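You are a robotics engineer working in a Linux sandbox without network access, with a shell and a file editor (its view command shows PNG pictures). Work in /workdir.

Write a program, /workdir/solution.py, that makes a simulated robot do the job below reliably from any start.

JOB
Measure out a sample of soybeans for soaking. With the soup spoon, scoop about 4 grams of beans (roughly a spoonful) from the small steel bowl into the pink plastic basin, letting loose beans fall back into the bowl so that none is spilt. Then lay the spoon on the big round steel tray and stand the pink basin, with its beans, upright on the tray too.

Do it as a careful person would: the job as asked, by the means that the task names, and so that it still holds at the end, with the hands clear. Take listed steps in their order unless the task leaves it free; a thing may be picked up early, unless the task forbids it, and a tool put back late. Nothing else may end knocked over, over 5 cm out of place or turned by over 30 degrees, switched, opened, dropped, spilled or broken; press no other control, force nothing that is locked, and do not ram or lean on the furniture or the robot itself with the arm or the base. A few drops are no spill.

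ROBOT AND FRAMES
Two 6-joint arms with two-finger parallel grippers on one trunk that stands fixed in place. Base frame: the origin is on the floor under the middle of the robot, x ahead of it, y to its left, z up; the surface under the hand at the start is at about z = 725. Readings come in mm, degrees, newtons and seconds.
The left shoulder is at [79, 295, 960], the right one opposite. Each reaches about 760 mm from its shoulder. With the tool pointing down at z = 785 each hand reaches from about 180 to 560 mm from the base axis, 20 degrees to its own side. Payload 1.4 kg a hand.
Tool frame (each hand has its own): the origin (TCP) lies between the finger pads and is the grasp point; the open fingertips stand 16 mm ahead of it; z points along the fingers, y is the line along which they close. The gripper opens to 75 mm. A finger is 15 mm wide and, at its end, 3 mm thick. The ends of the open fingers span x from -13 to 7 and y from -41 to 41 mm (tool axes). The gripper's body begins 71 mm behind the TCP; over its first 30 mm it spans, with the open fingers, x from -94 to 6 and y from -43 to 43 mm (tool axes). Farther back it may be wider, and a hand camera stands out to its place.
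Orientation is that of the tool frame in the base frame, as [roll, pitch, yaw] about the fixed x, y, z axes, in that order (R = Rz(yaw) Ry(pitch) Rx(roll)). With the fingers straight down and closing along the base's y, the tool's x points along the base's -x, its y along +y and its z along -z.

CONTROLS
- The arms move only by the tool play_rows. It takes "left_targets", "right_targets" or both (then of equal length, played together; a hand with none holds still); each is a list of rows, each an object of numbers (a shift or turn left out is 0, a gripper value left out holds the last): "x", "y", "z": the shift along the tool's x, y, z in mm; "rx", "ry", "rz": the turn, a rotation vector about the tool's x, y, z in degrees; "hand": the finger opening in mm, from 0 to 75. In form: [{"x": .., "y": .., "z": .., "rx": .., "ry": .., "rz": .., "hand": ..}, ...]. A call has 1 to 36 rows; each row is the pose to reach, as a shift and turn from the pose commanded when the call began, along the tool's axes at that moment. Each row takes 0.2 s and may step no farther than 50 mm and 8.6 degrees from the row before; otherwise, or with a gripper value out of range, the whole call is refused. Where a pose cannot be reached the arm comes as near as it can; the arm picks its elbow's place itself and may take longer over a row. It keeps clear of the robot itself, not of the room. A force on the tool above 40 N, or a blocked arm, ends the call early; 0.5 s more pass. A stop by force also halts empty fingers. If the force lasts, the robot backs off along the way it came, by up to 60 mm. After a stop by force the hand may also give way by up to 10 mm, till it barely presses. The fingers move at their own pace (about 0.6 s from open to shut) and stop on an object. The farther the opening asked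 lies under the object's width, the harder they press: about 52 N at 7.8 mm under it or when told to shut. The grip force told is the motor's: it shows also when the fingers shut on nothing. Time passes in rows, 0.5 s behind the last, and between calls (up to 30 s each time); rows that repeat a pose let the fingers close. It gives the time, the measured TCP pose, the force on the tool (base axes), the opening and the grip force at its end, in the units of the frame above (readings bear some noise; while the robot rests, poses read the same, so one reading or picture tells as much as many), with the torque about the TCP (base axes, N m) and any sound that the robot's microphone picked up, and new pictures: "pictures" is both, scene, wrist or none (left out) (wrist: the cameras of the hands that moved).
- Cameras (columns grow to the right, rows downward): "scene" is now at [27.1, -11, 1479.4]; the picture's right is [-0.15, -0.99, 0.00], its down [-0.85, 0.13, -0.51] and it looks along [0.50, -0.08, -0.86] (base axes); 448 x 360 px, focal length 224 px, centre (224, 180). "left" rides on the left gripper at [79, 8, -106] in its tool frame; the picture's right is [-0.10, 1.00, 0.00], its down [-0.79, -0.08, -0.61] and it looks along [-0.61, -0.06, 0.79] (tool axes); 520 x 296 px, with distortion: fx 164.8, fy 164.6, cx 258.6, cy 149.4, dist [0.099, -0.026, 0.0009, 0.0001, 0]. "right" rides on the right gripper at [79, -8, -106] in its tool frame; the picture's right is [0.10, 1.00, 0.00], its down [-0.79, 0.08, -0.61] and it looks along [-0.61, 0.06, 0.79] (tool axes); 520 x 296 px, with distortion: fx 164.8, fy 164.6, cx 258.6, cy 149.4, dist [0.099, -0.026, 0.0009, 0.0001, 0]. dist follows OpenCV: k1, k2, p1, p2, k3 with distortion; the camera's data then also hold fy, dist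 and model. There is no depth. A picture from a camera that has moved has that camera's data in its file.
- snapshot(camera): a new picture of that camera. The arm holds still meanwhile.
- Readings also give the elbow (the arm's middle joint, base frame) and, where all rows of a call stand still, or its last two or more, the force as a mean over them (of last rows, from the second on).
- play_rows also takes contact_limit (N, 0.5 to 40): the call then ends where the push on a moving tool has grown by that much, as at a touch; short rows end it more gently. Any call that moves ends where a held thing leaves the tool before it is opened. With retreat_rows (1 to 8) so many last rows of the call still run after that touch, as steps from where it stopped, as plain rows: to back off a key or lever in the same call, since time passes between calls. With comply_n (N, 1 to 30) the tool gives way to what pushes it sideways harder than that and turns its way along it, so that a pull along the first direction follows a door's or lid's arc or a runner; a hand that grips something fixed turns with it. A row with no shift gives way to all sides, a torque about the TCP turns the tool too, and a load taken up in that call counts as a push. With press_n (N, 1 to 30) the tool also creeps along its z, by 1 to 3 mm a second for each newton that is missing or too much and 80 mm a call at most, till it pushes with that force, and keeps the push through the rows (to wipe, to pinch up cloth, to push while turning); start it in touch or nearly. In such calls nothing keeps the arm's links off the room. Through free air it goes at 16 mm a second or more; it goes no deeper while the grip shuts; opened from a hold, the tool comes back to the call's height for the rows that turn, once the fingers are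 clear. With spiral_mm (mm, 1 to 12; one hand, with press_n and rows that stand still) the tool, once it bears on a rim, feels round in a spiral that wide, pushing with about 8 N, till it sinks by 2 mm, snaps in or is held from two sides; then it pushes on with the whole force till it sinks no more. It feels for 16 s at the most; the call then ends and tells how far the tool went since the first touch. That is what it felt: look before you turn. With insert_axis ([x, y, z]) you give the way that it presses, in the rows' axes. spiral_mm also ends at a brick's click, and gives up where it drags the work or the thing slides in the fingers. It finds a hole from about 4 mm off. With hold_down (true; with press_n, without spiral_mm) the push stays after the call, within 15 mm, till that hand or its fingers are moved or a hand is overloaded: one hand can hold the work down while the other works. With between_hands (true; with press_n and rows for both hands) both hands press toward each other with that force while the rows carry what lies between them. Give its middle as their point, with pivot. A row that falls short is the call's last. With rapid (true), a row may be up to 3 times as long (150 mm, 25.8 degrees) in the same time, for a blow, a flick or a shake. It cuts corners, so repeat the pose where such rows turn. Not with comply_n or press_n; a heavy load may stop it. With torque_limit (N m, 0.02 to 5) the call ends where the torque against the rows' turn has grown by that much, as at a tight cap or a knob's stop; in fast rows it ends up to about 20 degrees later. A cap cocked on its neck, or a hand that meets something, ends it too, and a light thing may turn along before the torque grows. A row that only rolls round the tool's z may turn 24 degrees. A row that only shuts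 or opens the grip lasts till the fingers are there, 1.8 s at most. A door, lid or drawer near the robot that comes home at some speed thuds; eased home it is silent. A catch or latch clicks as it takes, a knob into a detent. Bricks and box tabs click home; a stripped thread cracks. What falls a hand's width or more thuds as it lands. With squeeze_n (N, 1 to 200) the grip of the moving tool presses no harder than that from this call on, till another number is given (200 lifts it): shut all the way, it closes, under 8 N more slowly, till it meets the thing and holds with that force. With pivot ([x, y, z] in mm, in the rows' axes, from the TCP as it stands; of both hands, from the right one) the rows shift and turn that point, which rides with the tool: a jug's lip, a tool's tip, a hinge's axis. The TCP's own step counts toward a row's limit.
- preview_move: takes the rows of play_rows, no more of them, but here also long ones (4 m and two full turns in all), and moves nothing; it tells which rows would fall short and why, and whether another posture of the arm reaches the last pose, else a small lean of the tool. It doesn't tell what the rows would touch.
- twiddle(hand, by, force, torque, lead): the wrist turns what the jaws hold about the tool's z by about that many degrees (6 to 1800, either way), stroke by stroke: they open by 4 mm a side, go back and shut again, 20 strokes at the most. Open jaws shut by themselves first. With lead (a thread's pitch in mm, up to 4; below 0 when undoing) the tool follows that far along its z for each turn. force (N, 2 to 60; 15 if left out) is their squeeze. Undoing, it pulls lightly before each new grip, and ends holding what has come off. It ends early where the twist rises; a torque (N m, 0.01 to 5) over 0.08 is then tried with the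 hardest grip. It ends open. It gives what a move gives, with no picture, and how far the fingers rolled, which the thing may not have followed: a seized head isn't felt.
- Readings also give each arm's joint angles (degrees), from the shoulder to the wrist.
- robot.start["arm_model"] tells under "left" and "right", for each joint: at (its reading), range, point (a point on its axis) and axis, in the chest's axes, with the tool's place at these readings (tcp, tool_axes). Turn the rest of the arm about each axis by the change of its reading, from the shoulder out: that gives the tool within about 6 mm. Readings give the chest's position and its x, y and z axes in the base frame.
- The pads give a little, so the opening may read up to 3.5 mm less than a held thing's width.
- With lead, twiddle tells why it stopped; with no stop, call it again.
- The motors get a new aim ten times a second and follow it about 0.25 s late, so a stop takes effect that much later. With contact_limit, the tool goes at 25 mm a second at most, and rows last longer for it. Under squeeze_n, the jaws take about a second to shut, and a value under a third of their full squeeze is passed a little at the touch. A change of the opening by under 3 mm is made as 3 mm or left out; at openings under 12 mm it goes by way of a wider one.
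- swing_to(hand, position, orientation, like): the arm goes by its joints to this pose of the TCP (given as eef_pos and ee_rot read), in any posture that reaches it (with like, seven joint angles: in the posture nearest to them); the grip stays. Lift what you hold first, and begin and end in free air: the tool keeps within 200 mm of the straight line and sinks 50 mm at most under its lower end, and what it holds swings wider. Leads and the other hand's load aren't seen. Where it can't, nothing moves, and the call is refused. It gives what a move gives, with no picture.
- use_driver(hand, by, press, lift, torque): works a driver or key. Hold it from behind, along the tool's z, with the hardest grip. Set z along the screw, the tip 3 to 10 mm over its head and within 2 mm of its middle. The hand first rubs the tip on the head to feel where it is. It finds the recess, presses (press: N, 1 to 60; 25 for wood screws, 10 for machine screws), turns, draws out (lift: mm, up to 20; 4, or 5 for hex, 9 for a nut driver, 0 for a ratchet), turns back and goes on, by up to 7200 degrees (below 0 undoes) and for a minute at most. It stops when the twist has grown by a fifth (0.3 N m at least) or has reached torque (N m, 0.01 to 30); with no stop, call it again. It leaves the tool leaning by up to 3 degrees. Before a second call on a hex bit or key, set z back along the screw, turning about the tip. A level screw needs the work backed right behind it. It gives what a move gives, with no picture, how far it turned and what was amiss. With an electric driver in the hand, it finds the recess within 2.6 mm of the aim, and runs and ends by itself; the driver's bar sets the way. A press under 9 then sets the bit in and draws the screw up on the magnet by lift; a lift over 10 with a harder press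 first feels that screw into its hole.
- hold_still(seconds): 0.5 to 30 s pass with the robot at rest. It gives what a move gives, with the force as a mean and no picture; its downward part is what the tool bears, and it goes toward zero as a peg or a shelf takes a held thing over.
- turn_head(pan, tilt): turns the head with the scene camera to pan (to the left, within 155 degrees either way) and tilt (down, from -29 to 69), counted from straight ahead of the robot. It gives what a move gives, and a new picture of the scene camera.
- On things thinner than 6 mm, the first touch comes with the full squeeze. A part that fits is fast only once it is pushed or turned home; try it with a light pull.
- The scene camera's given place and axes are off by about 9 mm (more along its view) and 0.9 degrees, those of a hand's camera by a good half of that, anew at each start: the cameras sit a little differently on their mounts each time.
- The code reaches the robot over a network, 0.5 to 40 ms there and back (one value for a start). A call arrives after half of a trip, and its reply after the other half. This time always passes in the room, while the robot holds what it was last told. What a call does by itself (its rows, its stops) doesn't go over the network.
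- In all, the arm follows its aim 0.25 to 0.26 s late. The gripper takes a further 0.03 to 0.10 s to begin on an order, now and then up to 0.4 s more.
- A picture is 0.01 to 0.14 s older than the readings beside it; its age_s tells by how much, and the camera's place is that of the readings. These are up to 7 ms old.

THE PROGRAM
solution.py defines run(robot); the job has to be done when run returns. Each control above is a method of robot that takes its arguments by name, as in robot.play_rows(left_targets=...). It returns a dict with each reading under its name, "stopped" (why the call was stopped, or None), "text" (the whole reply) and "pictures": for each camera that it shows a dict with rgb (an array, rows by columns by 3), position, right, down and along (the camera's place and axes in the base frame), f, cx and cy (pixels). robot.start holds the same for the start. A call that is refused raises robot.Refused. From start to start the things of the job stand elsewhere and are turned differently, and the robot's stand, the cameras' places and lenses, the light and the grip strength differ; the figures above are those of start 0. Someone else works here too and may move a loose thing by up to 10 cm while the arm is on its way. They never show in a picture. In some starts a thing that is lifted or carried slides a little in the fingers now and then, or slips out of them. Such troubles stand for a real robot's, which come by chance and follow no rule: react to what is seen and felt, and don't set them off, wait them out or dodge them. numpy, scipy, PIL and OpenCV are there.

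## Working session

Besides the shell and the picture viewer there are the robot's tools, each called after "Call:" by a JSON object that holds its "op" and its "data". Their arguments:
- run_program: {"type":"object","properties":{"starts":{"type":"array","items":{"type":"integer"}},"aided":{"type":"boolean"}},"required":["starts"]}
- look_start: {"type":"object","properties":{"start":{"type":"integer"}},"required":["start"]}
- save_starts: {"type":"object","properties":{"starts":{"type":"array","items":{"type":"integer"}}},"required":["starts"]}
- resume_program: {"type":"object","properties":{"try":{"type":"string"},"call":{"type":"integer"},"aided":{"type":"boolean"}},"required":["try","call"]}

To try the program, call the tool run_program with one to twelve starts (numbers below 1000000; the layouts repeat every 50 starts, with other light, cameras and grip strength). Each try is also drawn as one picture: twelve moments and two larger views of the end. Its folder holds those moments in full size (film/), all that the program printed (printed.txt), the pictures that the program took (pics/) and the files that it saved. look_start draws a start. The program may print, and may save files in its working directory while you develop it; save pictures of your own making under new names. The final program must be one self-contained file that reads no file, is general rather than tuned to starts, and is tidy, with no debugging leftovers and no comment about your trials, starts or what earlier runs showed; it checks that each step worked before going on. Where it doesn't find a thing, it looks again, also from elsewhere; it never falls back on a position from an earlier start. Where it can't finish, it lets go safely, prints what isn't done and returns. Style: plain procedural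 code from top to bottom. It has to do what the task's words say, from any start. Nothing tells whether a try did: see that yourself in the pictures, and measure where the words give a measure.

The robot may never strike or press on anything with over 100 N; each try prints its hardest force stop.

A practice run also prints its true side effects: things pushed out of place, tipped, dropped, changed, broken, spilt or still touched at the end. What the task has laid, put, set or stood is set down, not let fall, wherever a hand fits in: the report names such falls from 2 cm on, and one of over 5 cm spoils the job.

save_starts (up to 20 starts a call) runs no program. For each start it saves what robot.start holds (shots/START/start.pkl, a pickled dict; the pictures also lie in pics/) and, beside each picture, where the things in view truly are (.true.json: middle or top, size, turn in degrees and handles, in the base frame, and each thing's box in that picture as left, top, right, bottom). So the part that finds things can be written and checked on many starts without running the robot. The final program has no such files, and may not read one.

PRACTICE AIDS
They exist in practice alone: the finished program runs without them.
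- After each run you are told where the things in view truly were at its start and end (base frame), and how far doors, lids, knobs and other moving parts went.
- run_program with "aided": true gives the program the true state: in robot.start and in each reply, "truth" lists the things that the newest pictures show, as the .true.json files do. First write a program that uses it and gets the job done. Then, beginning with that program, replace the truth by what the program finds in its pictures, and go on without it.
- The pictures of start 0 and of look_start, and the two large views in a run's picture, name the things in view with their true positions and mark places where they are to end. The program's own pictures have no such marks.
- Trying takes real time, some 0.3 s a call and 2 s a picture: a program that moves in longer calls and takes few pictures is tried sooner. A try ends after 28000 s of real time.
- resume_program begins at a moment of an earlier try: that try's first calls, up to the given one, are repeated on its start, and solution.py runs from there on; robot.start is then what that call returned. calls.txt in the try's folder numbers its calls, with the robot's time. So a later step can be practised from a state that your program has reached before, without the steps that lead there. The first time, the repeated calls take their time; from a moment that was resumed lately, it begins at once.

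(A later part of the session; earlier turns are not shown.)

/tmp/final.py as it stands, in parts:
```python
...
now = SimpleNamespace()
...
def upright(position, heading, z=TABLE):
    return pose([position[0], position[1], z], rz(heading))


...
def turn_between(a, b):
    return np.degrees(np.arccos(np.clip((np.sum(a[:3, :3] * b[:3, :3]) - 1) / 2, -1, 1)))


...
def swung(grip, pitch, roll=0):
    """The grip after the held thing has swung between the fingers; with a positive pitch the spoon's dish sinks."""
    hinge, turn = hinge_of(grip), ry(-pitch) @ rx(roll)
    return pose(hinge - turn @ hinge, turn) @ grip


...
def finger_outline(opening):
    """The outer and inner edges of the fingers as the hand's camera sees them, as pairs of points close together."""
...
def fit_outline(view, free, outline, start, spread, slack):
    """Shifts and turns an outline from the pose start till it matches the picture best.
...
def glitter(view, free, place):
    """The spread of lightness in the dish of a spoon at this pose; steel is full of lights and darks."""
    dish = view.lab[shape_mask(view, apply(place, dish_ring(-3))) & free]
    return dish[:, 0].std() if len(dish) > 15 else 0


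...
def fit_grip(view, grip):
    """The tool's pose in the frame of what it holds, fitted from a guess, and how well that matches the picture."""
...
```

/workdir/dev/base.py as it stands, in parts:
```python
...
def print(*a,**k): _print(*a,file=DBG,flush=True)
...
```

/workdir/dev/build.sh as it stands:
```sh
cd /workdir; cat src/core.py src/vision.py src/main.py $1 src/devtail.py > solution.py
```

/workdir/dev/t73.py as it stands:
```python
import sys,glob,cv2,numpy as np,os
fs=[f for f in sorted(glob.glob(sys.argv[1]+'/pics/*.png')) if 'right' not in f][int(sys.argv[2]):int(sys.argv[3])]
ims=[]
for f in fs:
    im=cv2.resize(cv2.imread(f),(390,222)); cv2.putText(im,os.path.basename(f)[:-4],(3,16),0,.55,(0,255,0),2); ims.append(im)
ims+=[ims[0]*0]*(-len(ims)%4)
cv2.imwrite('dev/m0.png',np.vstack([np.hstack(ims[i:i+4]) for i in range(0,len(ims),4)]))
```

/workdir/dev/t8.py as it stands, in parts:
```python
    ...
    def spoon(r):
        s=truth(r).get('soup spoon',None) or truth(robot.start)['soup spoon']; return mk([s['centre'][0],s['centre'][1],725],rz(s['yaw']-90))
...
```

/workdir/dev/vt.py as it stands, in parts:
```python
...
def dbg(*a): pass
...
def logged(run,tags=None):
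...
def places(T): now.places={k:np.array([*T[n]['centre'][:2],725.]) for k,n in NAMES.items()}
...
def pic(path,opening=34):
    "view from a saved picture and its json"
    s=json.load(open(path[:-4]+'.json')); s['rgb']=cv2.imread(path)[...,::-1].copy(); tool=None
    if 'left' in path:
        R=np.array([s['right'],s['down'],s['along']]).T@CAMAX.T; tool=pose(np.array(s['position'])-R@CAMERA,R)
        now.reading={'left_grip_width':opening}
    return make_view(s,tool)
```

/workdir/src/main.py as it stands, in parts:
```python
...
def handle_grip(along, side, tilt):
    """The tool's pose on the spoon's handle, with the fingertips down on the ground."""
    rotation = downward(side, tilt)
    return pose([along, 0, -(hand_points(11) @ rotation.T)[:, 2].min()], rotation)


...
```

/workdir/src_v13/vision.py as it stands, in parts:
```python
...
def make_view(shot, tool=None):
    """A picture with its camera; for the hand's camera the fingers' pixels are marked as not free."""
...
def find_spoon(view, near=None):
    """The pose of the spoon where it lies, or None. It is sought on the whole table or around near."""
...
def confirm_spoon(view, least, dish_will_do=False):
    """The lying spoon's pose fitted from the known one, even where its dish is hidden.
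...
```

View /workdir/dev/m1.png

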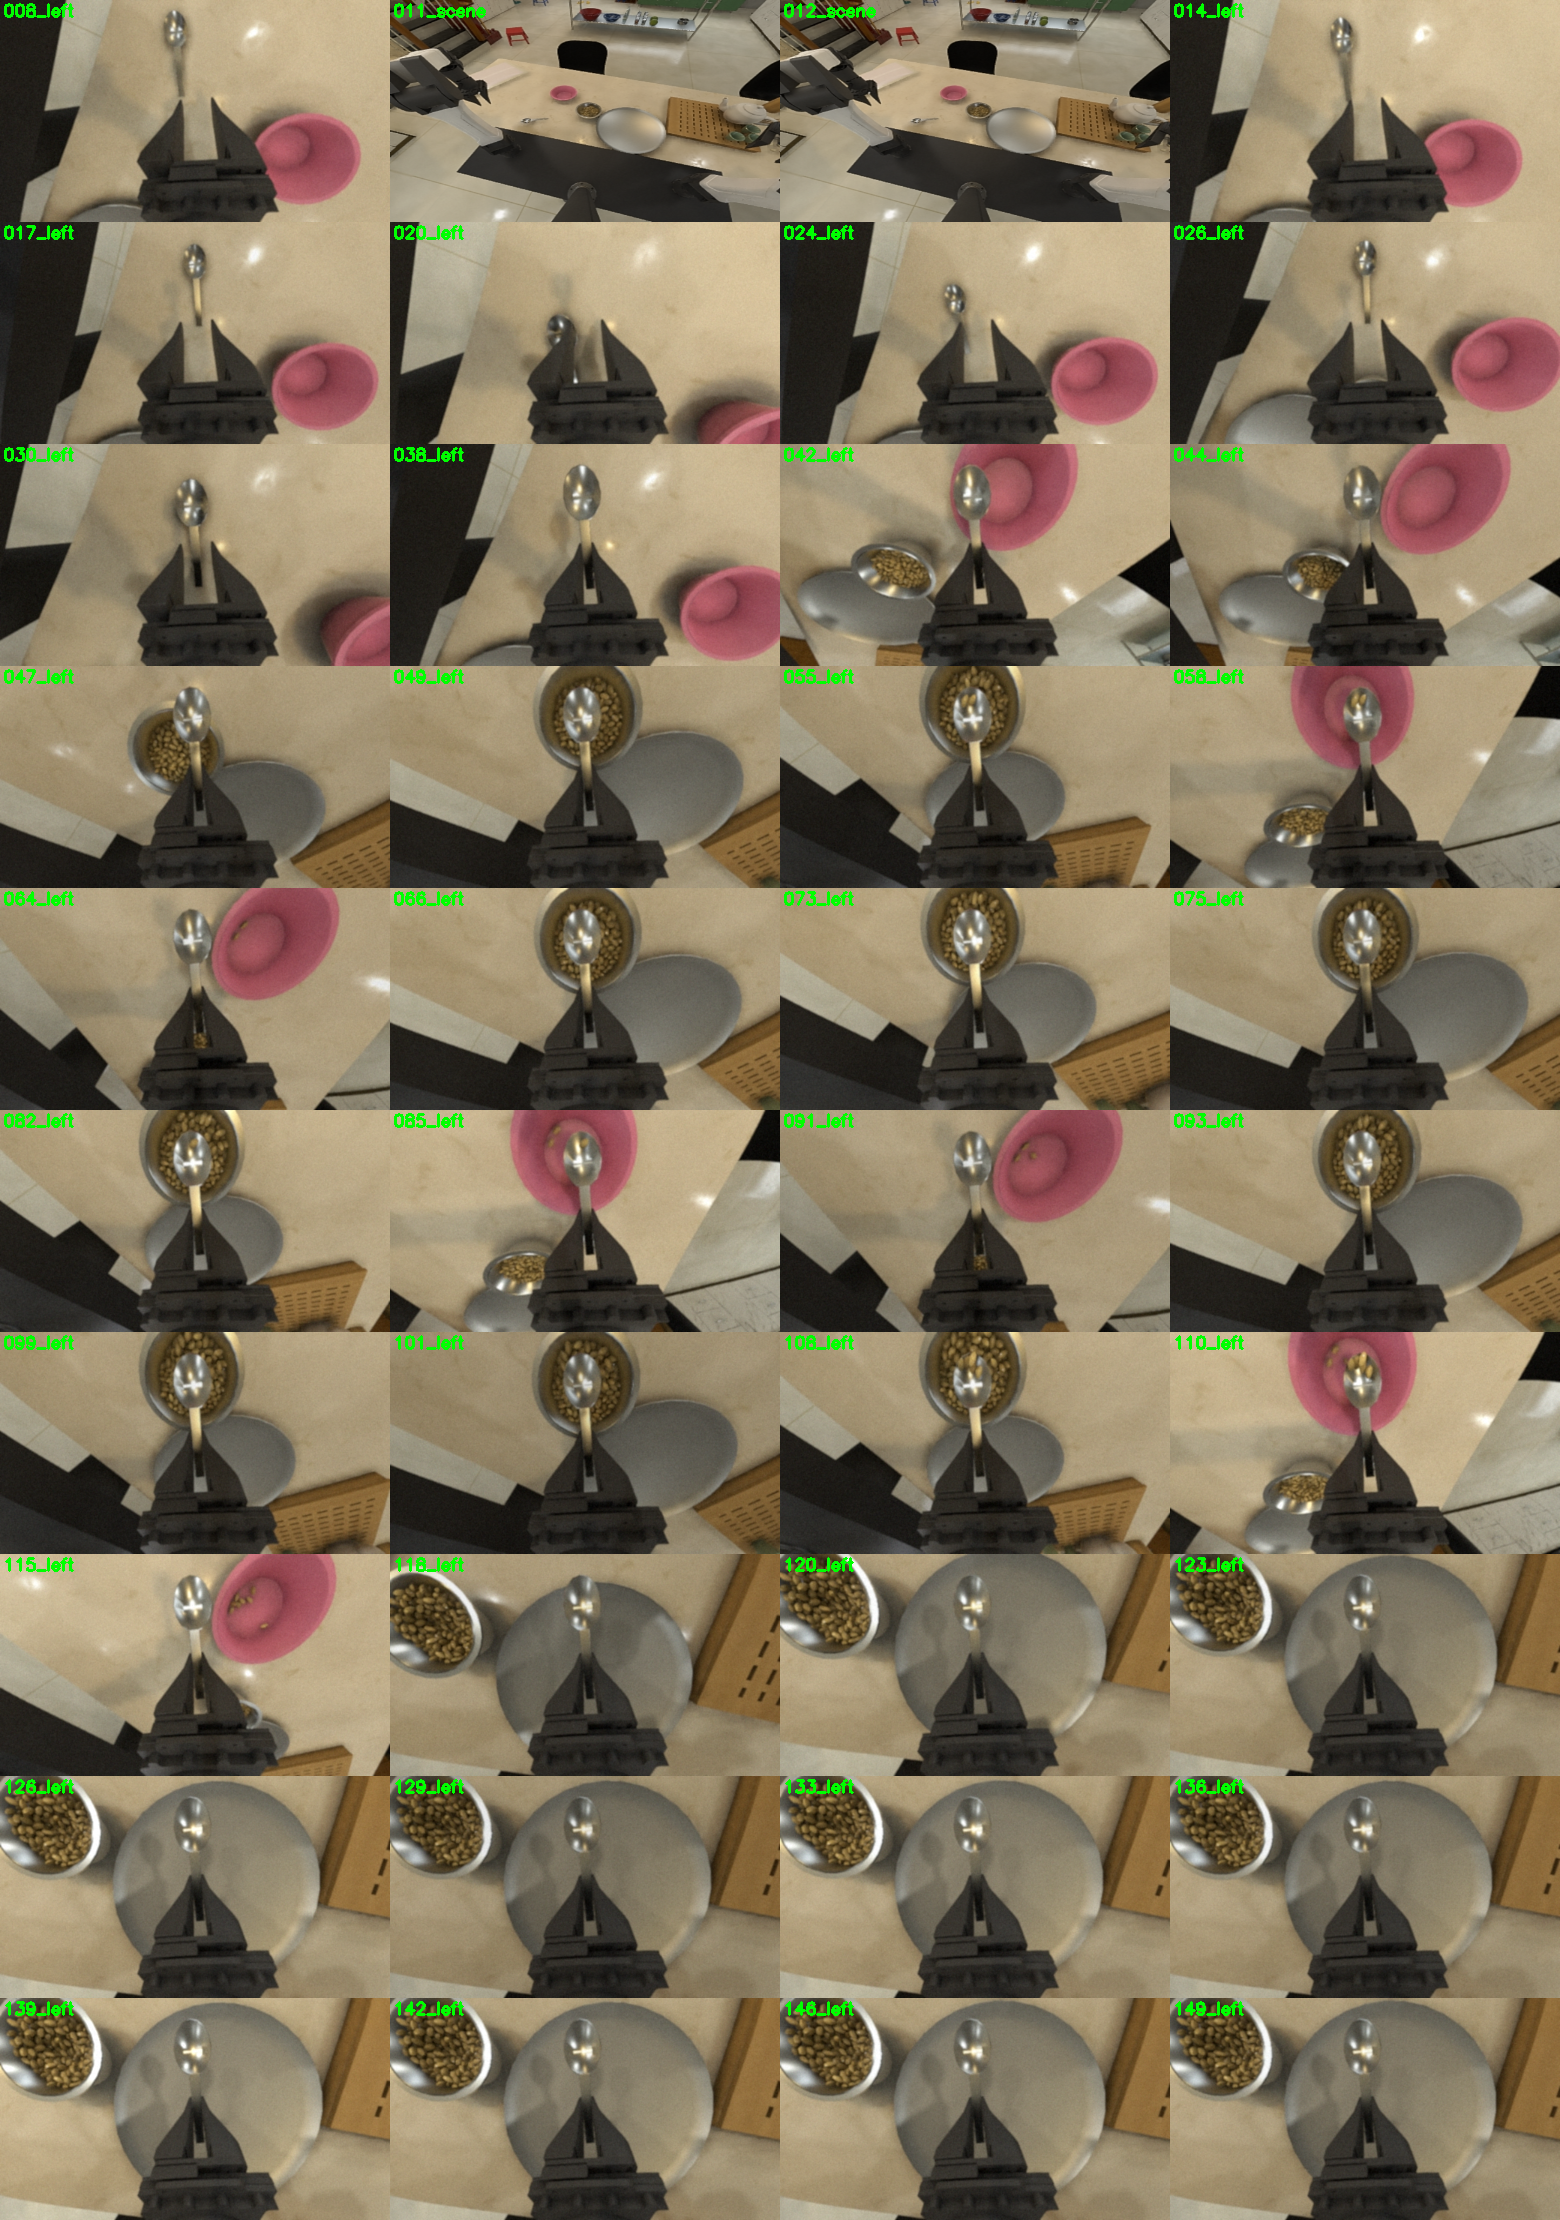

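```bash
cd /workdir && cat > dev/t90.py <<'E'
# grip fits along a clean run's pictures while the spoon is held
exec(open('/workdir/dev/vt.py').read())
exec(open('/workdir/src/main.py').read().split('def grasp_room')[0].split('# ---------------------------------------------------------------- the spoon')[1])
run=sys.argv[1]; now.places={}
s=json.load(open(run+'/pics/000_left.json')); v=pic(run+'/pics/000_left.png',75)
place, match, _ = fit_outline(v, np.ones_like(v.free), finger_outline(75), v.tool,[7, 7, 7, 0, 0, 0], [100, 100, 100, 1, 1, 1])
now.camera_error=-(np.linalg.inv(v.tool) @ place)[:3, 3]
now.held='spoon'; now.grip=handle_grip(-25,0,30)
for n in sys.argv[2:]:
    v=pic(f'{run}/pics/{n}_left.png',11)
    g,m=fit_grip(v,now.grip)
    o=[fit_grip(v,swung(now.grip,p)) for p in (-15,15,30,45,60,75)]
    gl=glitter(v,v.free,v.tool@np.linalg.inv(now.grip))/np.median(v.lab[v.free][:,0])
    print(n,f'match {m:.2f} turn {turn_between(g,now.grip):.1f} shift {np.linalg.norm(g[:3,3]-now.grip[:3,3]):.1f} glitter {gl:.2f} others',' '.join(f'{b:.2f}/{turn_between(a,now.grip):.0f}' for a,b in o))
    if m>0.4: now.grip=g
E
python3 -W ignore dev/t90.py runs/068_start6027 038 042 044 047 058 064 110 115 118 120 123 126 133 149; python3 dev/t73.py runs/068_start6041 4 32; cp dev/m0.png dev/m1.png; for s in 6041 6000 6036; do ls runs/068_start$s/pics/*.png | grep -v right | xargs -n1 basename | cat -n | grep scene | awk '{printf "%s:%s ", $1-1, $2} END{print ""}'; done
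```

```text
038 match 0.65 turn 2.6 shift 3.7 glitter 0.28 others 0.65/4 0.64/1 0.47/39 0.47/40 0.20/64 0.18/62
042 match 0.78 turn 1.0 shift 1.3 glitter 0.25 others 0.78/0 0.78/2 0.77/3 0.54/43 0.54/42 0.00/79
044 match 0.50 turn 1.1 shift 1.8 glitter 0.27 others 0.50/1 0.50/2 0.29/42 0.30/41 0.22/50 0.21/55
047 match 0.60 turn 1.5 shift 2.2 glitter 0.26 others 0.59/2 0.59/2 0.34/35 0.34/41 0.32/65 0.27/63
058 match 0.78 turn 0.4 shift 0.9 glitter 0.25 others 0.78/1 0.78/1 0.47/39 0.46/39 0.46/39 0.00/81
064 match 0.55 turn 1.1 shift 1.8 glitter 0.28 others 0.55/2 0.55/2 0.34/43 0.34/43 0.18/58 0.17/58
110 match 0.73 turn 1.2 shift 1.6 glitter 0.25 others 0.73/1 0.73/2 0.72/3 0.48/39 0.30/50 0.00/79
115 match 0.61 turn 0.9 shift 0.4 glitter 0.26 others 0.61/0 0.61/2 0.41/43 0.41/43 0.22/56 0.21/57
118 match 0.46 turn 0.3 shift 0.5 glitter 0.33 others 0.46/1 0.46/1 0.32/41 0.32/41 0.31/40 0.00/79
120 match 0.32 turn 0.9 shift 0.9 glitter 0.32 others 0.32/2 0.31/16 0.26/41 0.26/41 0.09/54 0.00/77
123 match 0.31 turn 2.2 shift 1.5 glitter 0.33 others 0.31/2 0.31/2 0.20/32 0.20/32 0.14/46 0.07/60
126 match 0.33 turn 1.5 shift 0.9 glitter 0.32 others 0.33/1 0.32/1 0.22/31 0.23/37 0.23/49 0.08/61
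133 match 0.32 turn 1.1 shift 1.2 glitter 0.32 others 0.33/3 0.32/1 0.21/30 0.21/37 0.23/50 0.08/61
149 match 0.33 turn 1.5 shift 0.9 glitter 0.33 others 0.19/15 0.33/2 0.22/33 0.21/33 0.22/49 0.03/67
1:000_scene.png 2:004_scene.png 3:006_scene.png 6:025_scene.png 7:027_scene.png 50:217_scene.png 59:251_scene.png 
1:000_scene.png 2:004_scene.png 3:006_scene.png 4:008_scene.png 5:009_scene.png 6:011_scene.png 7:012_scene.png 8:014_scene.png 9:015_scene.png 63:246_scene.png 
1:000_scene.png 2:004_scene.png 3:006_scene.png 6:025_scene.png 7:027_scene.png 39:167_scene.png 
```

View /workdir/dev/m1.png

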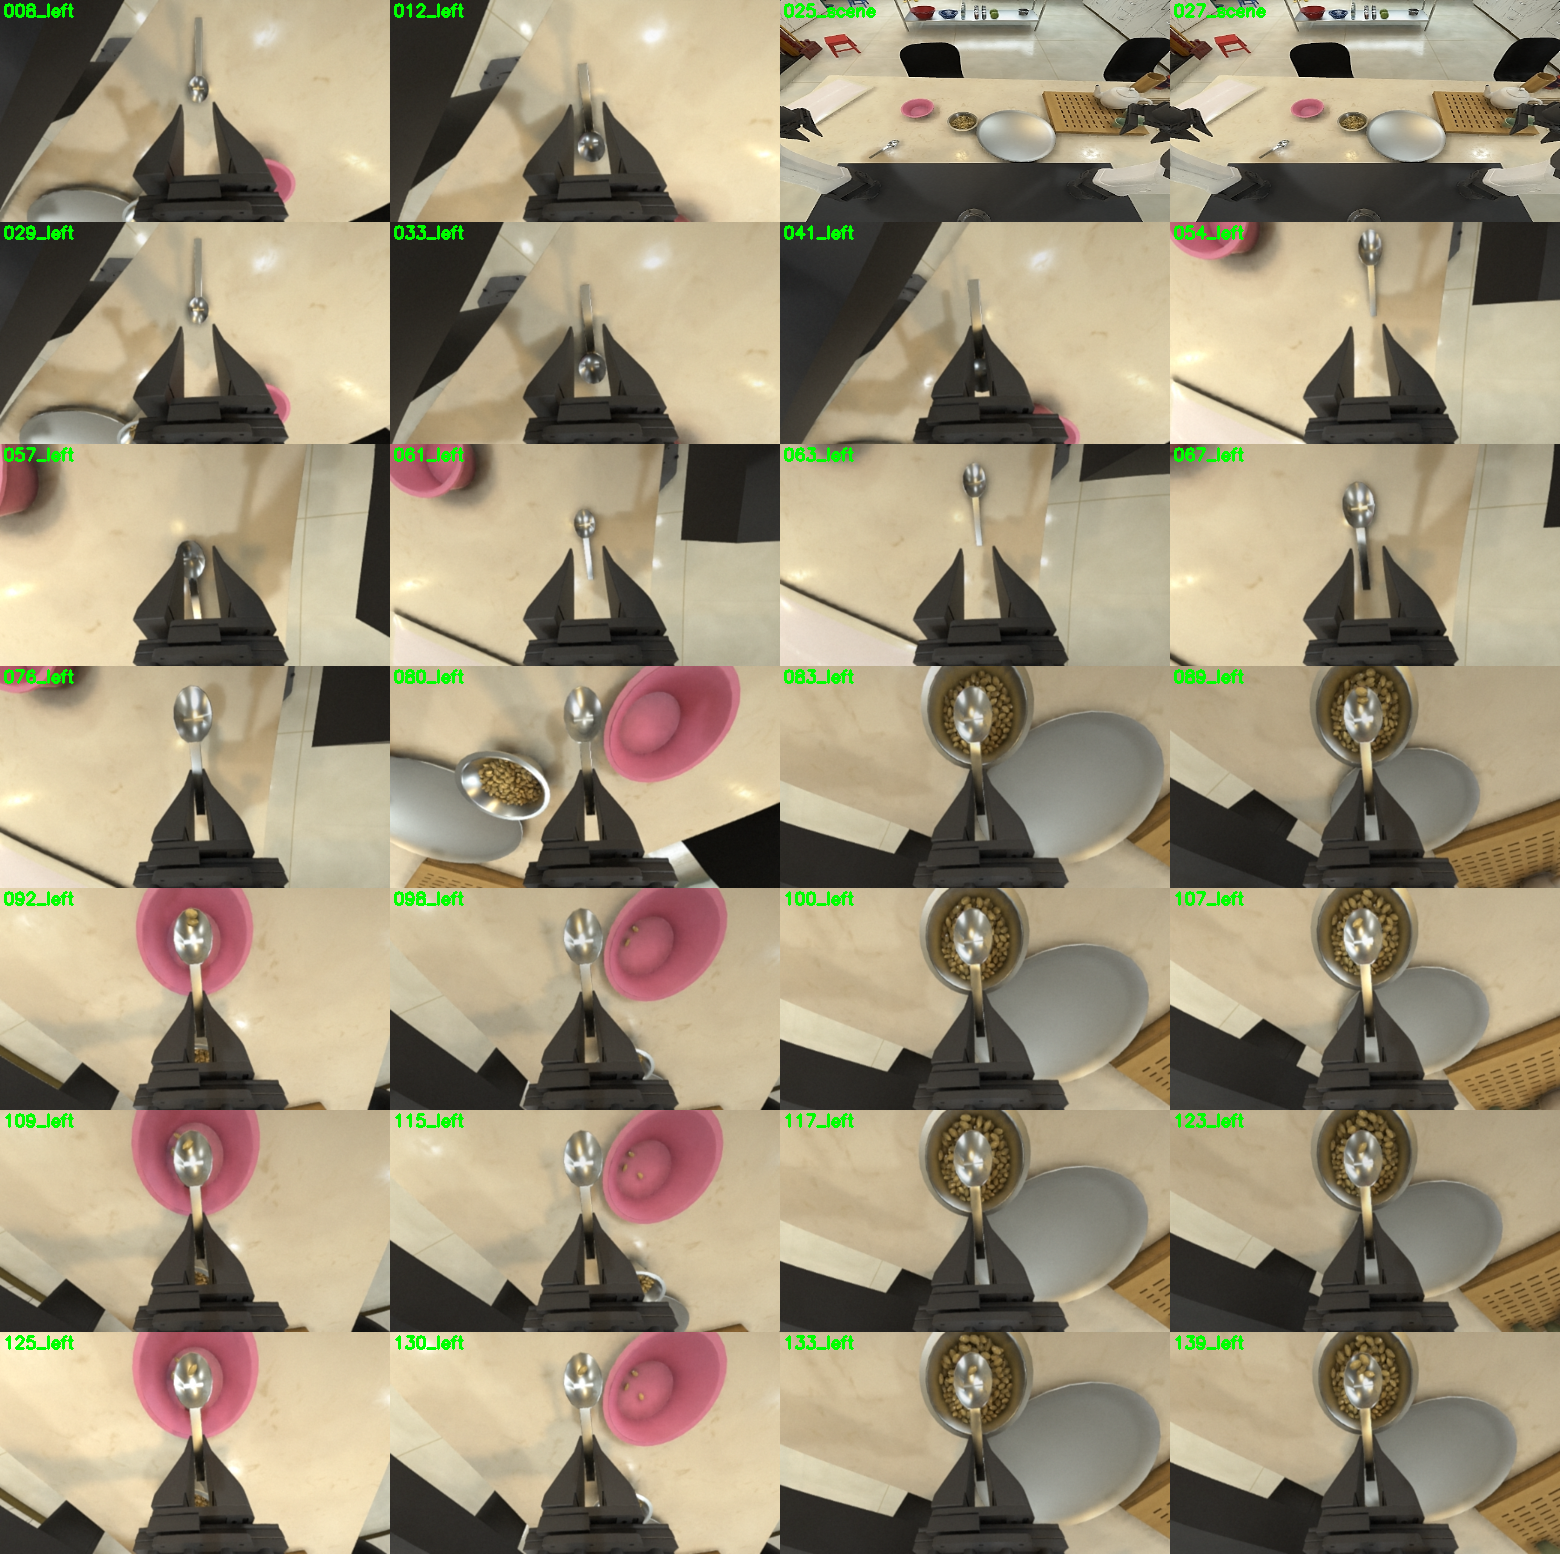

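```bash
cd /workdir && python3 dev/t73.py runs/068_start6041 44 60; cp dev/m0.png dev/m1.png; python3 dev/t73.py runs/068_start6000 0 20; cp dev/m0.png dev/m2.png; sed -n 168,190p runs/068_start6041/calls.txt | tr '\n' ';'; ls runs/068_start6041/pics | grep png | tail -16 | tr '\n' ' '; ls runs/068_start6041
```

```text
168 335.8 s play_rows;169 337.1 s play_rows;170 338.0 s play_rows;171 338.1 s snapshot;172 347.2 s play_rows;173 348.8 s play_rows;174 348.9 s snapshot;175 349.8 s play_rows;176 350.7 s play_rows;177 350.7 s snapshot;178 352.0 s play_rows;179 354.4 s play_rows;180 355.8 s play_rows;181 357.5 s play_rows;182 359.8 s play_rows;183 359.8 s snapshot;184 362.8 s play_rows;185 362.8 s snapshot;186 363.7 s play_rows;187 364.6 s play_rows;188 364.7 s snapshot;189 366.0 s play_rows;190 368.1 s play_rows;186_left.png 191_left.png 193_left.png 204_left.png 207_left.png 210_left.png 217_scene.png 219_left.png 222_left.png 227_left.png 229_left.png 232_left.png 234_left.png 247_left.png 249_left.png 251_scene.png calls.txt
film
film.png
pics
printed.txt
solution.py
```

View /workdir/dev/m1.png

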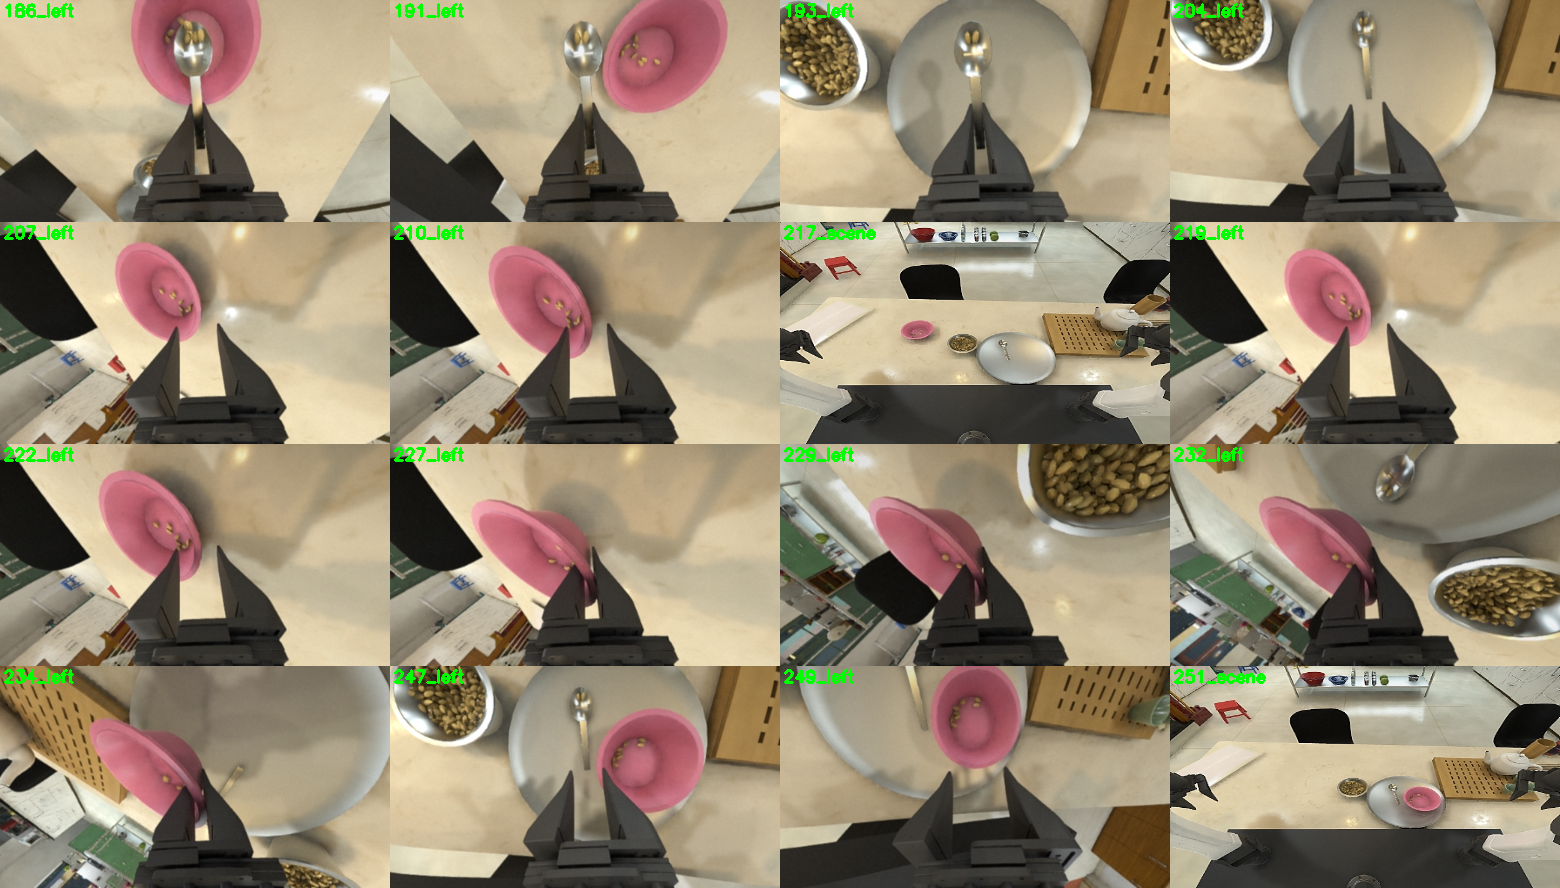

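View /workdir/dev/m2.png

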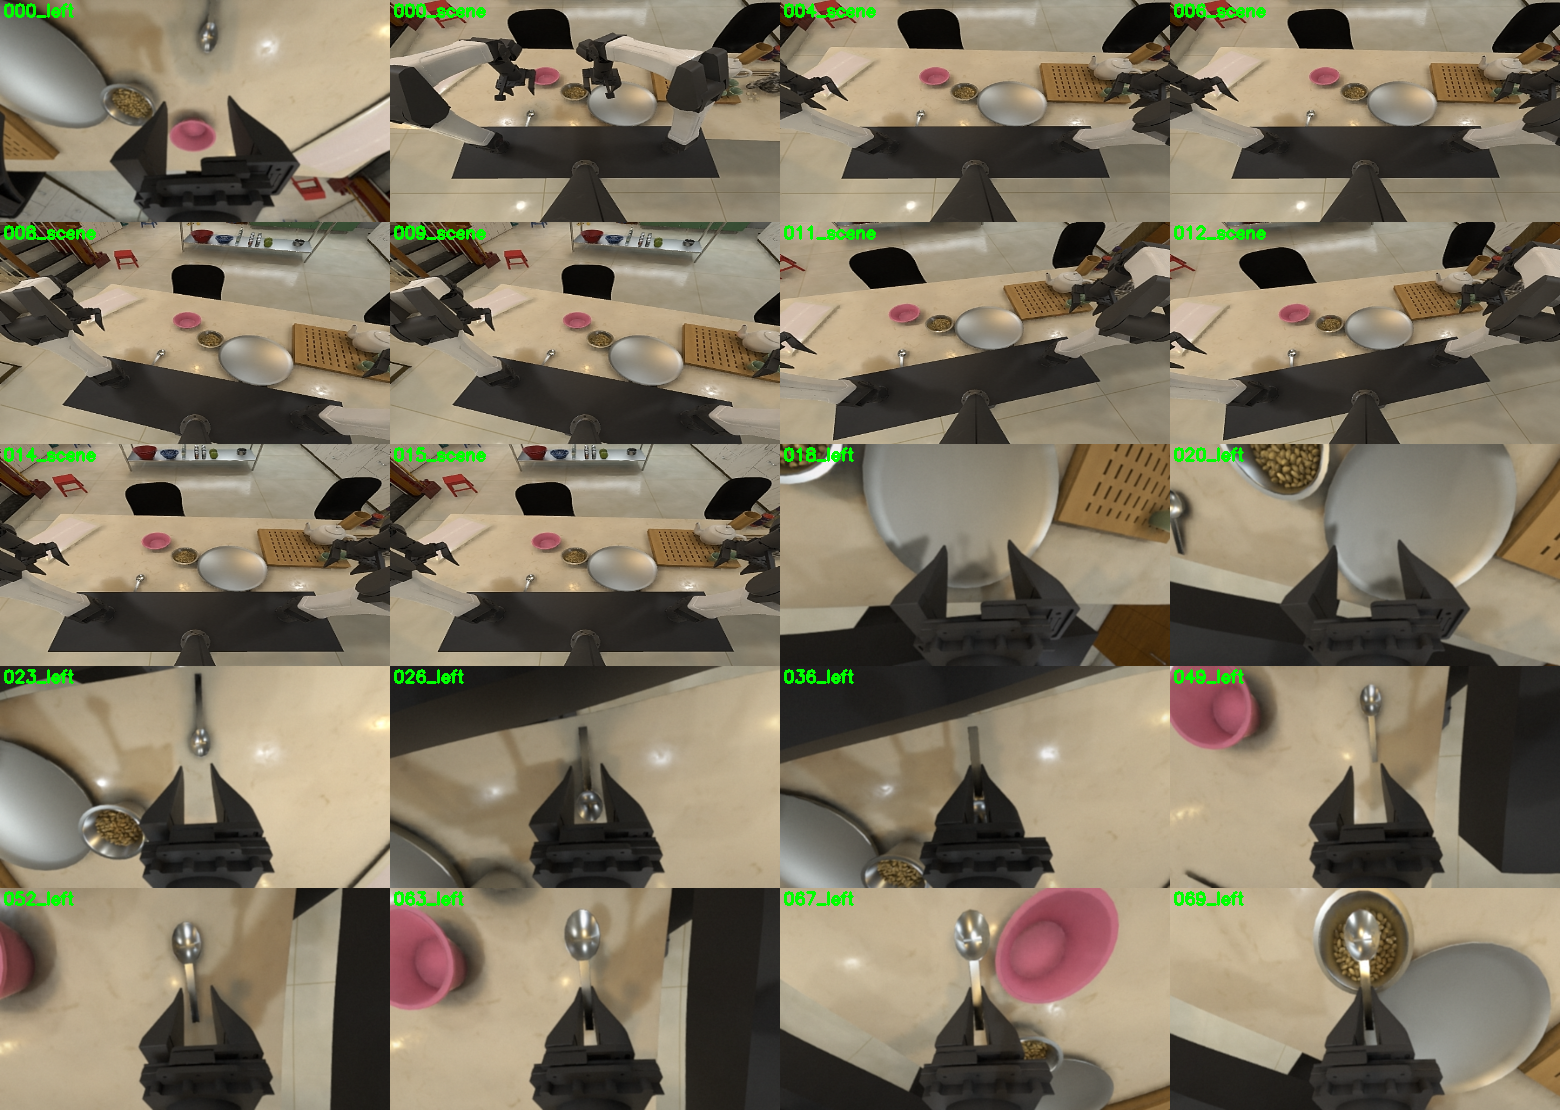

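```bash
cd /workdir && grep -n "def find_grip" -A24 src/vision.py; grep -n "def confirm_spoon" -A18 src/vision.py; grep -n "def glitter" -A6 src/vision.py; sed -n 225,262p runs/066_start4226/dbg.txt | cut -c1-170
```

```text
263:def find_grip(view):
264-    """The tool's pose in the frame of what it holds, which may have slid or swung; None if nothing is there."""
265-    if now.held == "spoon" and now.grip[0, 0] < -0.9:
266-        # Held the other way round, the spoon lies behind the fingers, and only their opening tells of it.
267-        return now.grip if read_opening() > 6 else None
268-    if now.held == "spoon":
269-        least, swings = 0.33, [(pitch, 0) for pitch in (-15, 15, 30, 45, 60, 75)]
270-    else:
271-        least, swings = 0.53, [(pitch, roll) for pitch in (-20, -10, 0, 10) for roll in (-12, 0, 12)]
272-    grip, match = fit_grip(view, now.grip)
273-    if match < least + 0.12:
274-        other = max((fit_grip(view, swung(now.grip, *angles)) for angles in swings), key=lambda fit: fit[1])
275-        if other[1] > match + 0.12 or match < least:
276-            grip, match = other
277-    return grip if match > least else None
278-
279-
280-def beans_in_spoon(view):
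281-    """The number of beans in the held spoon, by the area of its dish that is yellower than the grey fingers."""
282-    size = 0.5
283-    x, y = np.meshgrid(np.arange(34, 68, size), np.arange(-20, 20, size))
284-    cells = np.stack([x, y, np.full(x.shape, 11)], -1)
285-    colours = sample(view.rgb, project(view, apply(view.tool @ np.linalg.inv(now.grip), cells)))
286-    fingers = view.rgb[shape_mask(view, apply(view.tool, [(0, side, z) for side in (-20, 20) for z in (-35, -70)]))]
287-    fingers = fingers[fingers[:, 1] < np.percentile(fingers[:, 1], 70)].mean(0)
230:def confirm_spoon(view, least, dish_will_do=False):
231-    """The lying spoon's pose fitted from the known one, even where its dish is hidden.
232-
233-    Gives None where the outline matches by less than least, unless the glitter of the dish will do to make up for it.
234-    """
235-    fits = [fit_spoon(view, view.free, now.spoon @ upright([0, shift], 0, 0), [15, 15, 5, 1, 1, 8])
236-            for shift in (-8, 0, 8)]
237-    place, match, share = max(fits, key=lambda fit: fit[1])
238-    dbg("   confirm", np.r_[place[:3, 3], bearing(place[:3, 0])], f"{match:.2f} {share:.2f}"); now.debug = (match, share)
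239-    if dish_will_do and glitter(view, view.free, place) > 0.18 * np.median(view.lab[view.free][:, 0]):
240-        match += 0.12
241-    return upright(place[:3, 3], bearing(place[:3, 0])) if match > least and share > 0.2 else None
242-
243-
244-def spoon_nearby(view):
245-    """The lying spoon's pose in a view of its supposed place, or None."""
246-    spoon = find_spoon(view, now.spoon[:3, 3])
247-    return confirm_spoon(view, 0.42, dish_will_do=True) if spoon is None else spoon
248-
181:def glitter(view, free, place):
182-    """The spread of lightness in the dish of a spoon at this pose; steel is full of lights and darks."""
183-    dish = view.lab[shape_mask(view, apply(place, dish_ring(-3))) & free]
184-    return dish[:, 0].std() if len(dish) > 15 else 0
185-
186-
187-def ground_about(view, free, place):
   want [ 474.8 -152.7  751.8] off [ 0.9 -3.2  7.1]
[79] play_rows lay t=162.5 p=[475.1, -154.7, 759.4] F=[-5.4, 10.2, 2.0] w=10.9
[80] play_rows lay t=164.3 p=[475.2, -154.4, 759.5] F=[-1.7, 2.1, -0.8] w=29.9
[81] play_rows lay t=165.7 p=[474.7, -151.8, 827.1] F=[-3.6, 6.2, -1.3] w=29.9
   want [ 474.8 -152.7  831.8] off [-0.1  0.9 -4.7]
[82] play_rows hover t=166.7 p=[418.6, -151.2, 841.0] F=[6.3, -12.4, -0.9] w=33.9
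   want [ 420.3 -150.6  845.2] off [-1.7 -0.6 -4.2]
[83] snapshot hover t=None p=None F=None w=None
   round tray [ 460.  -183.8  730.2] 0.32 0.74 0.44
   spoon [ 501.1 -148.7  735.    12.1] 0.60
PINCH 0 1 0 20 47
[84] play_rows hover t=175.9 p=[505.4, 216.7, 867.3] F=[4.8, -0.5, -1.3] w=43.8
[85] play_rows hover t=177.0 p=[494.7, 226.6, 834.3] F=[0.5, -0.4, 2.3] w=43.8
   want [496.7 227.  833.4] off [-2.  -0.4  0.9]
[86] snapshot at basin t=None p=None F=None w=None
   round basin [583.6 212.6 718. ] 0.71 0.87 0.85
PINCH 0 1 0 20 47
[87] play_rows at basin t=178.0 p=[492.7, 226.3, 826.1] F=[0.8, -0.6, 0.8] w=43.8
   want [495.1 227.3 826.2] off [-2.4 -1.  -0.1]
[88] play_rows near basin t=178.9 p=[507.6, 224.2, 795.3] F=[-4.6, 0.4, 3.1] w=43.8
   want [507.7 225.2 794.6] off [-0.1 -1.   0.7]
[89] snapshot near basin t=None p=None F=None w=None
   round bowl [408.5 129.2 716.5] 0.10 0.60 0.27
   round basin [584.4 209.3 717.4] 0.59 0.87 0.81
[90] play_rows near basin t=180.4 p=[500.0, 226.6, 812.6] F=[3.8, -0.4, -1.4] w=43.8
   want [500.3 226.5 813.2] off [-0.3  0.1 -0.6]
[91] play_rows pinch t=182.5 p=[523.9, 219.4, 751.9] F=[-5.5, 0.4, 1.9] w=43.8
   want [525.4 219.1 751.4] off [-1.5  0.3  0.5]
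[92] play_rows pinch t=183.9 p=[537.0, 216.6, 759.9] F=[-0.9, 0.0, 2.1] w=9.4
[93] play_rows pinch t=185.6 p=[523.1, 220.5, 793.5] F=[-0.8, -0.4, -2.8] w=9.4
   want [525.4 219.1 796.4] off [-2.3  1.4 -2.9]
[94] snapshot basin lifted t=None p=None F=None w=None
   grip [-0.9 -5.2  2. ] [ 6.3 -6.1  5.8] 0.82 0.57
   round bowl [408.8 127.2 722.5] 0.07 0.57 0.22
ROUTE [[582.0, 217.0, 779.0], [584.0, 99.0, 779.0], [559.0, -22.0, 779.0], [505.0, -140.0, 779.0], [422.0, -249.0, 779.0]]
[95] play_rows carry t=188.6 p=[522.1, 77.9, 823.7] F=[-8.6, 4.0, 0.1] w=9.4
   want [524.6  77.2 825.2] off [-2.5  0.7 -1.5]
[96] snapshot carry t=None p=None F=None w=None
```

```bash
cd /workdir && cat > dev/t91.py <<'E'
# margins of the vision checks in the dev logs, by kind and tag
import sys,re,collections,numpy as np
S=collections.defaultdict(list)
for run in sys.argv[1:]:
    try: D=open(run+'/dbg.txt').read().split('\n')
    except Exception: continue
    tag='';laid=False
    for l in D:
        m=re.match(r'\[\d+\] (\w+) (.*?) t=',l)
        if m:
            tag=m.group(2)
            if tag=='lay': laid=True
            if tag in('grasp',): laid=False
        if l.startswith('FINAL'): fin=True
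        n=re.findall(r'-?\d+\.\d+',l.split(']')[-1])
        if l.startswith('   grip') and n: S['grip '+tag].append((float(n[0]),run[5:]))
        if l.startswith('   confirm') and n: S['confirm '+tag].append((float(n[0]),run[5:]))
        if l.startswith('   spoon') and n: S['spoon '+tag].append((float(n[0]),run[5:]))
        m=re.match(r'   round (\w+)',l)
        if m and len(n)==3 and float(n[2])>0.35: S[f'round {m.group(1)} '+tag].append((float(n[1]),run[5:]))
for k in sorted(S):
    v=sorted(S[k])
    if len(v)>25: print(f'{k:28s} n={len(v):4d}',np.percentile([a for a,_ in v],[0,1,5,50]).round(2),v[0][1])
E
python3 dev/t91.py runs/05[0-9]_* runs/06[0-6]_*
```

```text
confirm hover                n=  33 [0.04 0.05 0.07 0.39] 066_start4029
confirm near                 n= 136 [0.06 0.09 0.16 0.64] 064_start4015
grip at basin                n= 462 [0.53 0.6  0.65 0.75] 060_start944
grip at bowl                 n= 719 [0.47 0.54 0.6  0.73] 060_start944
grip at tray                 n=  89 [0.03 0.05 0.09 0.58] 059_start839
grip basin lifted            n= 122 [0.17 0.18 0.33 0.77] 063_start3029
grip carry                   n= 194 [0.7  0.73 0.76 0.81] 060_start944
grip lifted                  n=  78 [0.06 0.09 0.55 0.72] 060_start913
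round basin at basin         n= 524 [0.45 0.71 0.79 0.84] 066_start529
round basin hover            n= 106 [0.57 0.63 0.73 0.84] 064_start4046
round basin near basin       n=  62 [0.55 0.62 0.69 0.82] 059_start845
round basin recount          n=  62 [0.74 0.76 0.78 0.85] 065_start4146
round basin survey           n= 140 [0.85 0.85 0.86 0.88] 051_start701
round bowl at bowl           n= 719 [0.52 0.6  0.63 0.73] 060_start944
round bowl carry             n=  63 [0.06 0.07 0.55 0.7 ] 064_start4015
round bowl hover             n= 102 [0.09 0.09 0.17 0.69] 050_start727
round bowl lifted            n=  26 [0.07 0.11 0.26 0.64] 065_start4146
round bowl survey            n= 140 [0.65 0.68 0.69 0.74] 064_start4007
round tray at tray           n=  71 [0.52 0.52 0.57 0.76] 059_start845
round tray carry             n=  37 [0.53 0.54 0.55 0.71] 065_start4009
round tray hover             n= 126 [0.48 0.5  0.61 0.72] 064_start3029
round tray survey            n= 140 [0.51 0.54 0.63 0.75] 063_start3020
spoon hover                  n= 315 [0.35 0.35 0.35 0.58] 050_start727
spoon survey                 n= 102 [0.35 0.35 0.35 0.56] 050_start727
```

```bash
cd /workdir && python3 - <<'E'
s=open('src/vision.py').read()
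old="""    if dish_will_do and glitter(view, view.free, place) > 0.18 * np.median(view.lab[view.free][:, 0]):
        match += 0.12
"""
new="""    if dish_will_do and glitters(view, place):
        match += 0.12
"""
assert s.count(old)==1; s=s.replace(old,new)
old="""def ground_about(view, free, place):"""
new='''def glitters(view, place):
    """Whether the dish shows at this pose; against the steel tray there may be little else of the spoon to see."""
    return glitter(view, view.free, place) > 0.18 * np.median(view.lab[view.free][:, 0])


def ground_about(view, free, place):'''
assert s.count(old)==1; s=s.replace(old,new)
old="""        if other[1] > match + 0.12 or match < least:
            grip, match = other
"""
new="""        if now.held == "spoon" and glitters(view, view.tool @ np.linalg.inv(grip)):
            least -= 0.15
        if other[1] > match + 0.12 or match < least:
            grip, match = other
"""
assert s.count(old)==1; s=s.replace(old,new)
open('src/vision.py','w').write(s)
E
cat > dev/t92.py <<'E'
# the spoon against the tray: held (first fit) and lying (confirm from the true place), also with a degraded picture
exec(open('/workdir/dev/vt.py').read())
import re
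rng=np.random.default_rng(0)
def worse(v,r):
    s=dict(r['pictures']['left']); im=cv2.GaussianBlur(s['rgb'].astype(np.float32),(0,0),1.0)+rng.normal(size=s['rgb'].shape)*3
    s['rgb']=np.clip(im,0,255).astype(np.uint8); return make_view(s,v.tool)
rows=[]
for run in sys.argv[1:]:
    try: L=pickle.load(open(run+'/log.pkl','rb')); D=open(run+'/dbg.txt').read().split('\n')
    except Exception: continue
    held=[];idx=None;k=None
    for j,l in enumerate(D):
        m=re.match(r'\[(\d+)\] snapshot at tray',l)
        if m and D[j+1].startswith('   grip'): held.append(float(D[j+1].split()[-2])); idx=int(m.group(1))
    if idx is None: continue
    for i,tag,v,T in logged(run):
        if i>idx and tag=='hover':
            places(T); t=T['soup spoon']; now.held=None
            now.spoon=upright(t['centre'],t['yaw']-90,729); out=[]
            for w in (v,worse(v,L[i][2])):
                f=find_spoon(w,now.spoon[:3,3]); confirm_spoon(w,0.42,True); m=now.debug[0]
                p=confirm_spoon(w,-1); g=glitter(w,w.free,p)/np.median(w.lab[w.free][:,0]) if p is not None else 0
                out+=[f is not None,m,g]
            rows.append((min(held),*out,run[5:])); break
rows.sort(key=lambda r:r[2])
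for r in rows[:14]: print(' '.join(f'{x:.2f}' if isinstance(x,(float,np.floating)) else str(x) for x in r))
A=np.array([r[:7] for r in rows],float); print(len(A)); print(np.percentile(A,[0,5,25,50],axis=0).round(2).tolist())
E
time python3 -W ignore dev/t92.py runs/06[0-6]_* runs/059_*
```

```text
0.58 False 0.15 0.11 False 0.05 0.07 059_start845
0.33 False 0.37 0.31 False 0.15 0.29 060_start944
0.69 False 0.41 0.29 False 0.21 0.26 060_start936
0.54 True 0.41 0.27 False 0.17 0.24 065_start529
0.69 True 0.46 0.23 False 0.21 0.24 065_start4115
0.38 True 0.47 0.27 False 0.26 0.24 065_start4124
0.55 True 0.48 0.29 False 0.24 0.27 059_start805
0.58 True 0.51 0.29 False 0.26 0.25 064_start4015
0.44 True 0.51 0.29 False 0.30 0.26 059_start839
0.59 True 0.51 0.25 False 0.24 0.24 066_start4246
0.46 True 0.55 0.24 False 0.30 0.22 059_start808
0.60 True 0.56 0.25 False 0.25 0.23 064_start4046
0.52 True 0.56 0.26 False 0.27 0.23 065_start4129
0.57 True 0.56 0.32 False 0.24 0.29 066_start4204
62
[[0.33, 0.0, 0.15, 0.11, 0.0, 0.05, 0.07], [0.46, 1.0, 0.42, 0.22, 0.0, 0.21, 0.2], [0.55, 1.0, 0.57, 0.25, 0.0, 0.28, 0.22], [0.59, 1.0, 0.61, 0.27, 0.0, 0.36, 0.24]]
real	5m46.559s
user	5m46.386s
sys	0m1.371s
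```

```bash
cd /workdir && sh dev/build.sh
```

```text
(no output)
```

Call:
{"op": "run_program", "data": {"starts": [6027,6041], "aided": true}}

```text
start 6027: the program ran to its end; ended at 299 s after 150 calls; force stops 0; side effects: none; picture: runs/069_start6027/film.png
truly, at the start (base frame, mm): soup spoon middle [296.0, 353.0, 731.0], turned -153.0 degrees; steel bowl middle [420.0, 100.0, 755.0], turned 90.0 degrees; plastic basin middle [548.0, 281.0, 751.0], turned 25.0 degrees; round tray middle [360.0, -128.0, 735.0], turned 90.0 degrees
truly, at the end (base frame, mm): soup spoon middle [395.0, -90.0, 735.0], turned 101.0 degrees; steel bowl middle [420.0, 100.0, 755.0], turned 90.0 degrees; plastic basin middle [351.0, -193.0, 755.0], turned -25.0 degrees; round tray middle [360.0, -127.0, 735.0], turned 90.0 degrees; tea cup middle [401.0, -569.0, 781.0], turned 90.0 degrees; tea cup middle [408.0, -645.0, 781.0], turned 90.0 degrees; tea cup middle [472.0, -648.0, 781.0], turned 90.0 degrees; tea tray middle [515.0, -500.0, 742.0], turned 87.0 degrees; teapot lid middle [568.0, -616.0, 888.0], turned -120.0 degrees; teapot middle [569.0, -613.0, 818.0], turned -120.0 degrees; garlic clove middle [385.0, -770.0, 732.0], turned 111.0 degrees
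Not done, the amount is off: the basin holds about 6.5 g and stands on the tray with the spoon.

start 6041: the program ran to its end; ended at 384 s after 193 calls; force stops 0; side effects: none; picture: runs/069_start6041/film.png
truly, at the start (base frame, mm): soup spoon middle [267.0, 366.0, 731.0], turned 44.0 degrees; steel bowl middle [420.0, 50.0, 755.0], turned 90.0 degrees; plastic basin middle [529.0, 267.0, 751.0], turned 10.0 degrees; round tray middle [360.0, -178.0, 735.0], turned 90.0 degrees
truly, at the end (base frame, mm): soup spoon middle [396.0, -138.0, 735.0], turned 99.0 degrees; steel bowl middle [420.0, 50.0, 755.0], turned 90.0 degrees; plastic basin middle [350.0, -238.0, 755.0], turned -39.0 degrees; round tray middle [360.0, -178.0, 735.0], turned 90.0 degrees; tea cup middle [401.0, -619.0, 781.0], turned 90.0 degrees; tea cup middle [408.0, -695.0, 781.0], turned 90.0 degrees; tea tray middle [515.0, -550.0, 742.0], turned 87.0 degrees; tea cup middle [472.0, -698.0, 781.0], turned 90.0 degrees; teapot lid middle [568.0, -666.0, 888.0], turned -120.0 degrees; teapot middle [569.0, -663.0, 818.0], turned -120.0 degrees
Done: the basin holds about 4.3 g and stands on the tray with the spoon.
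```

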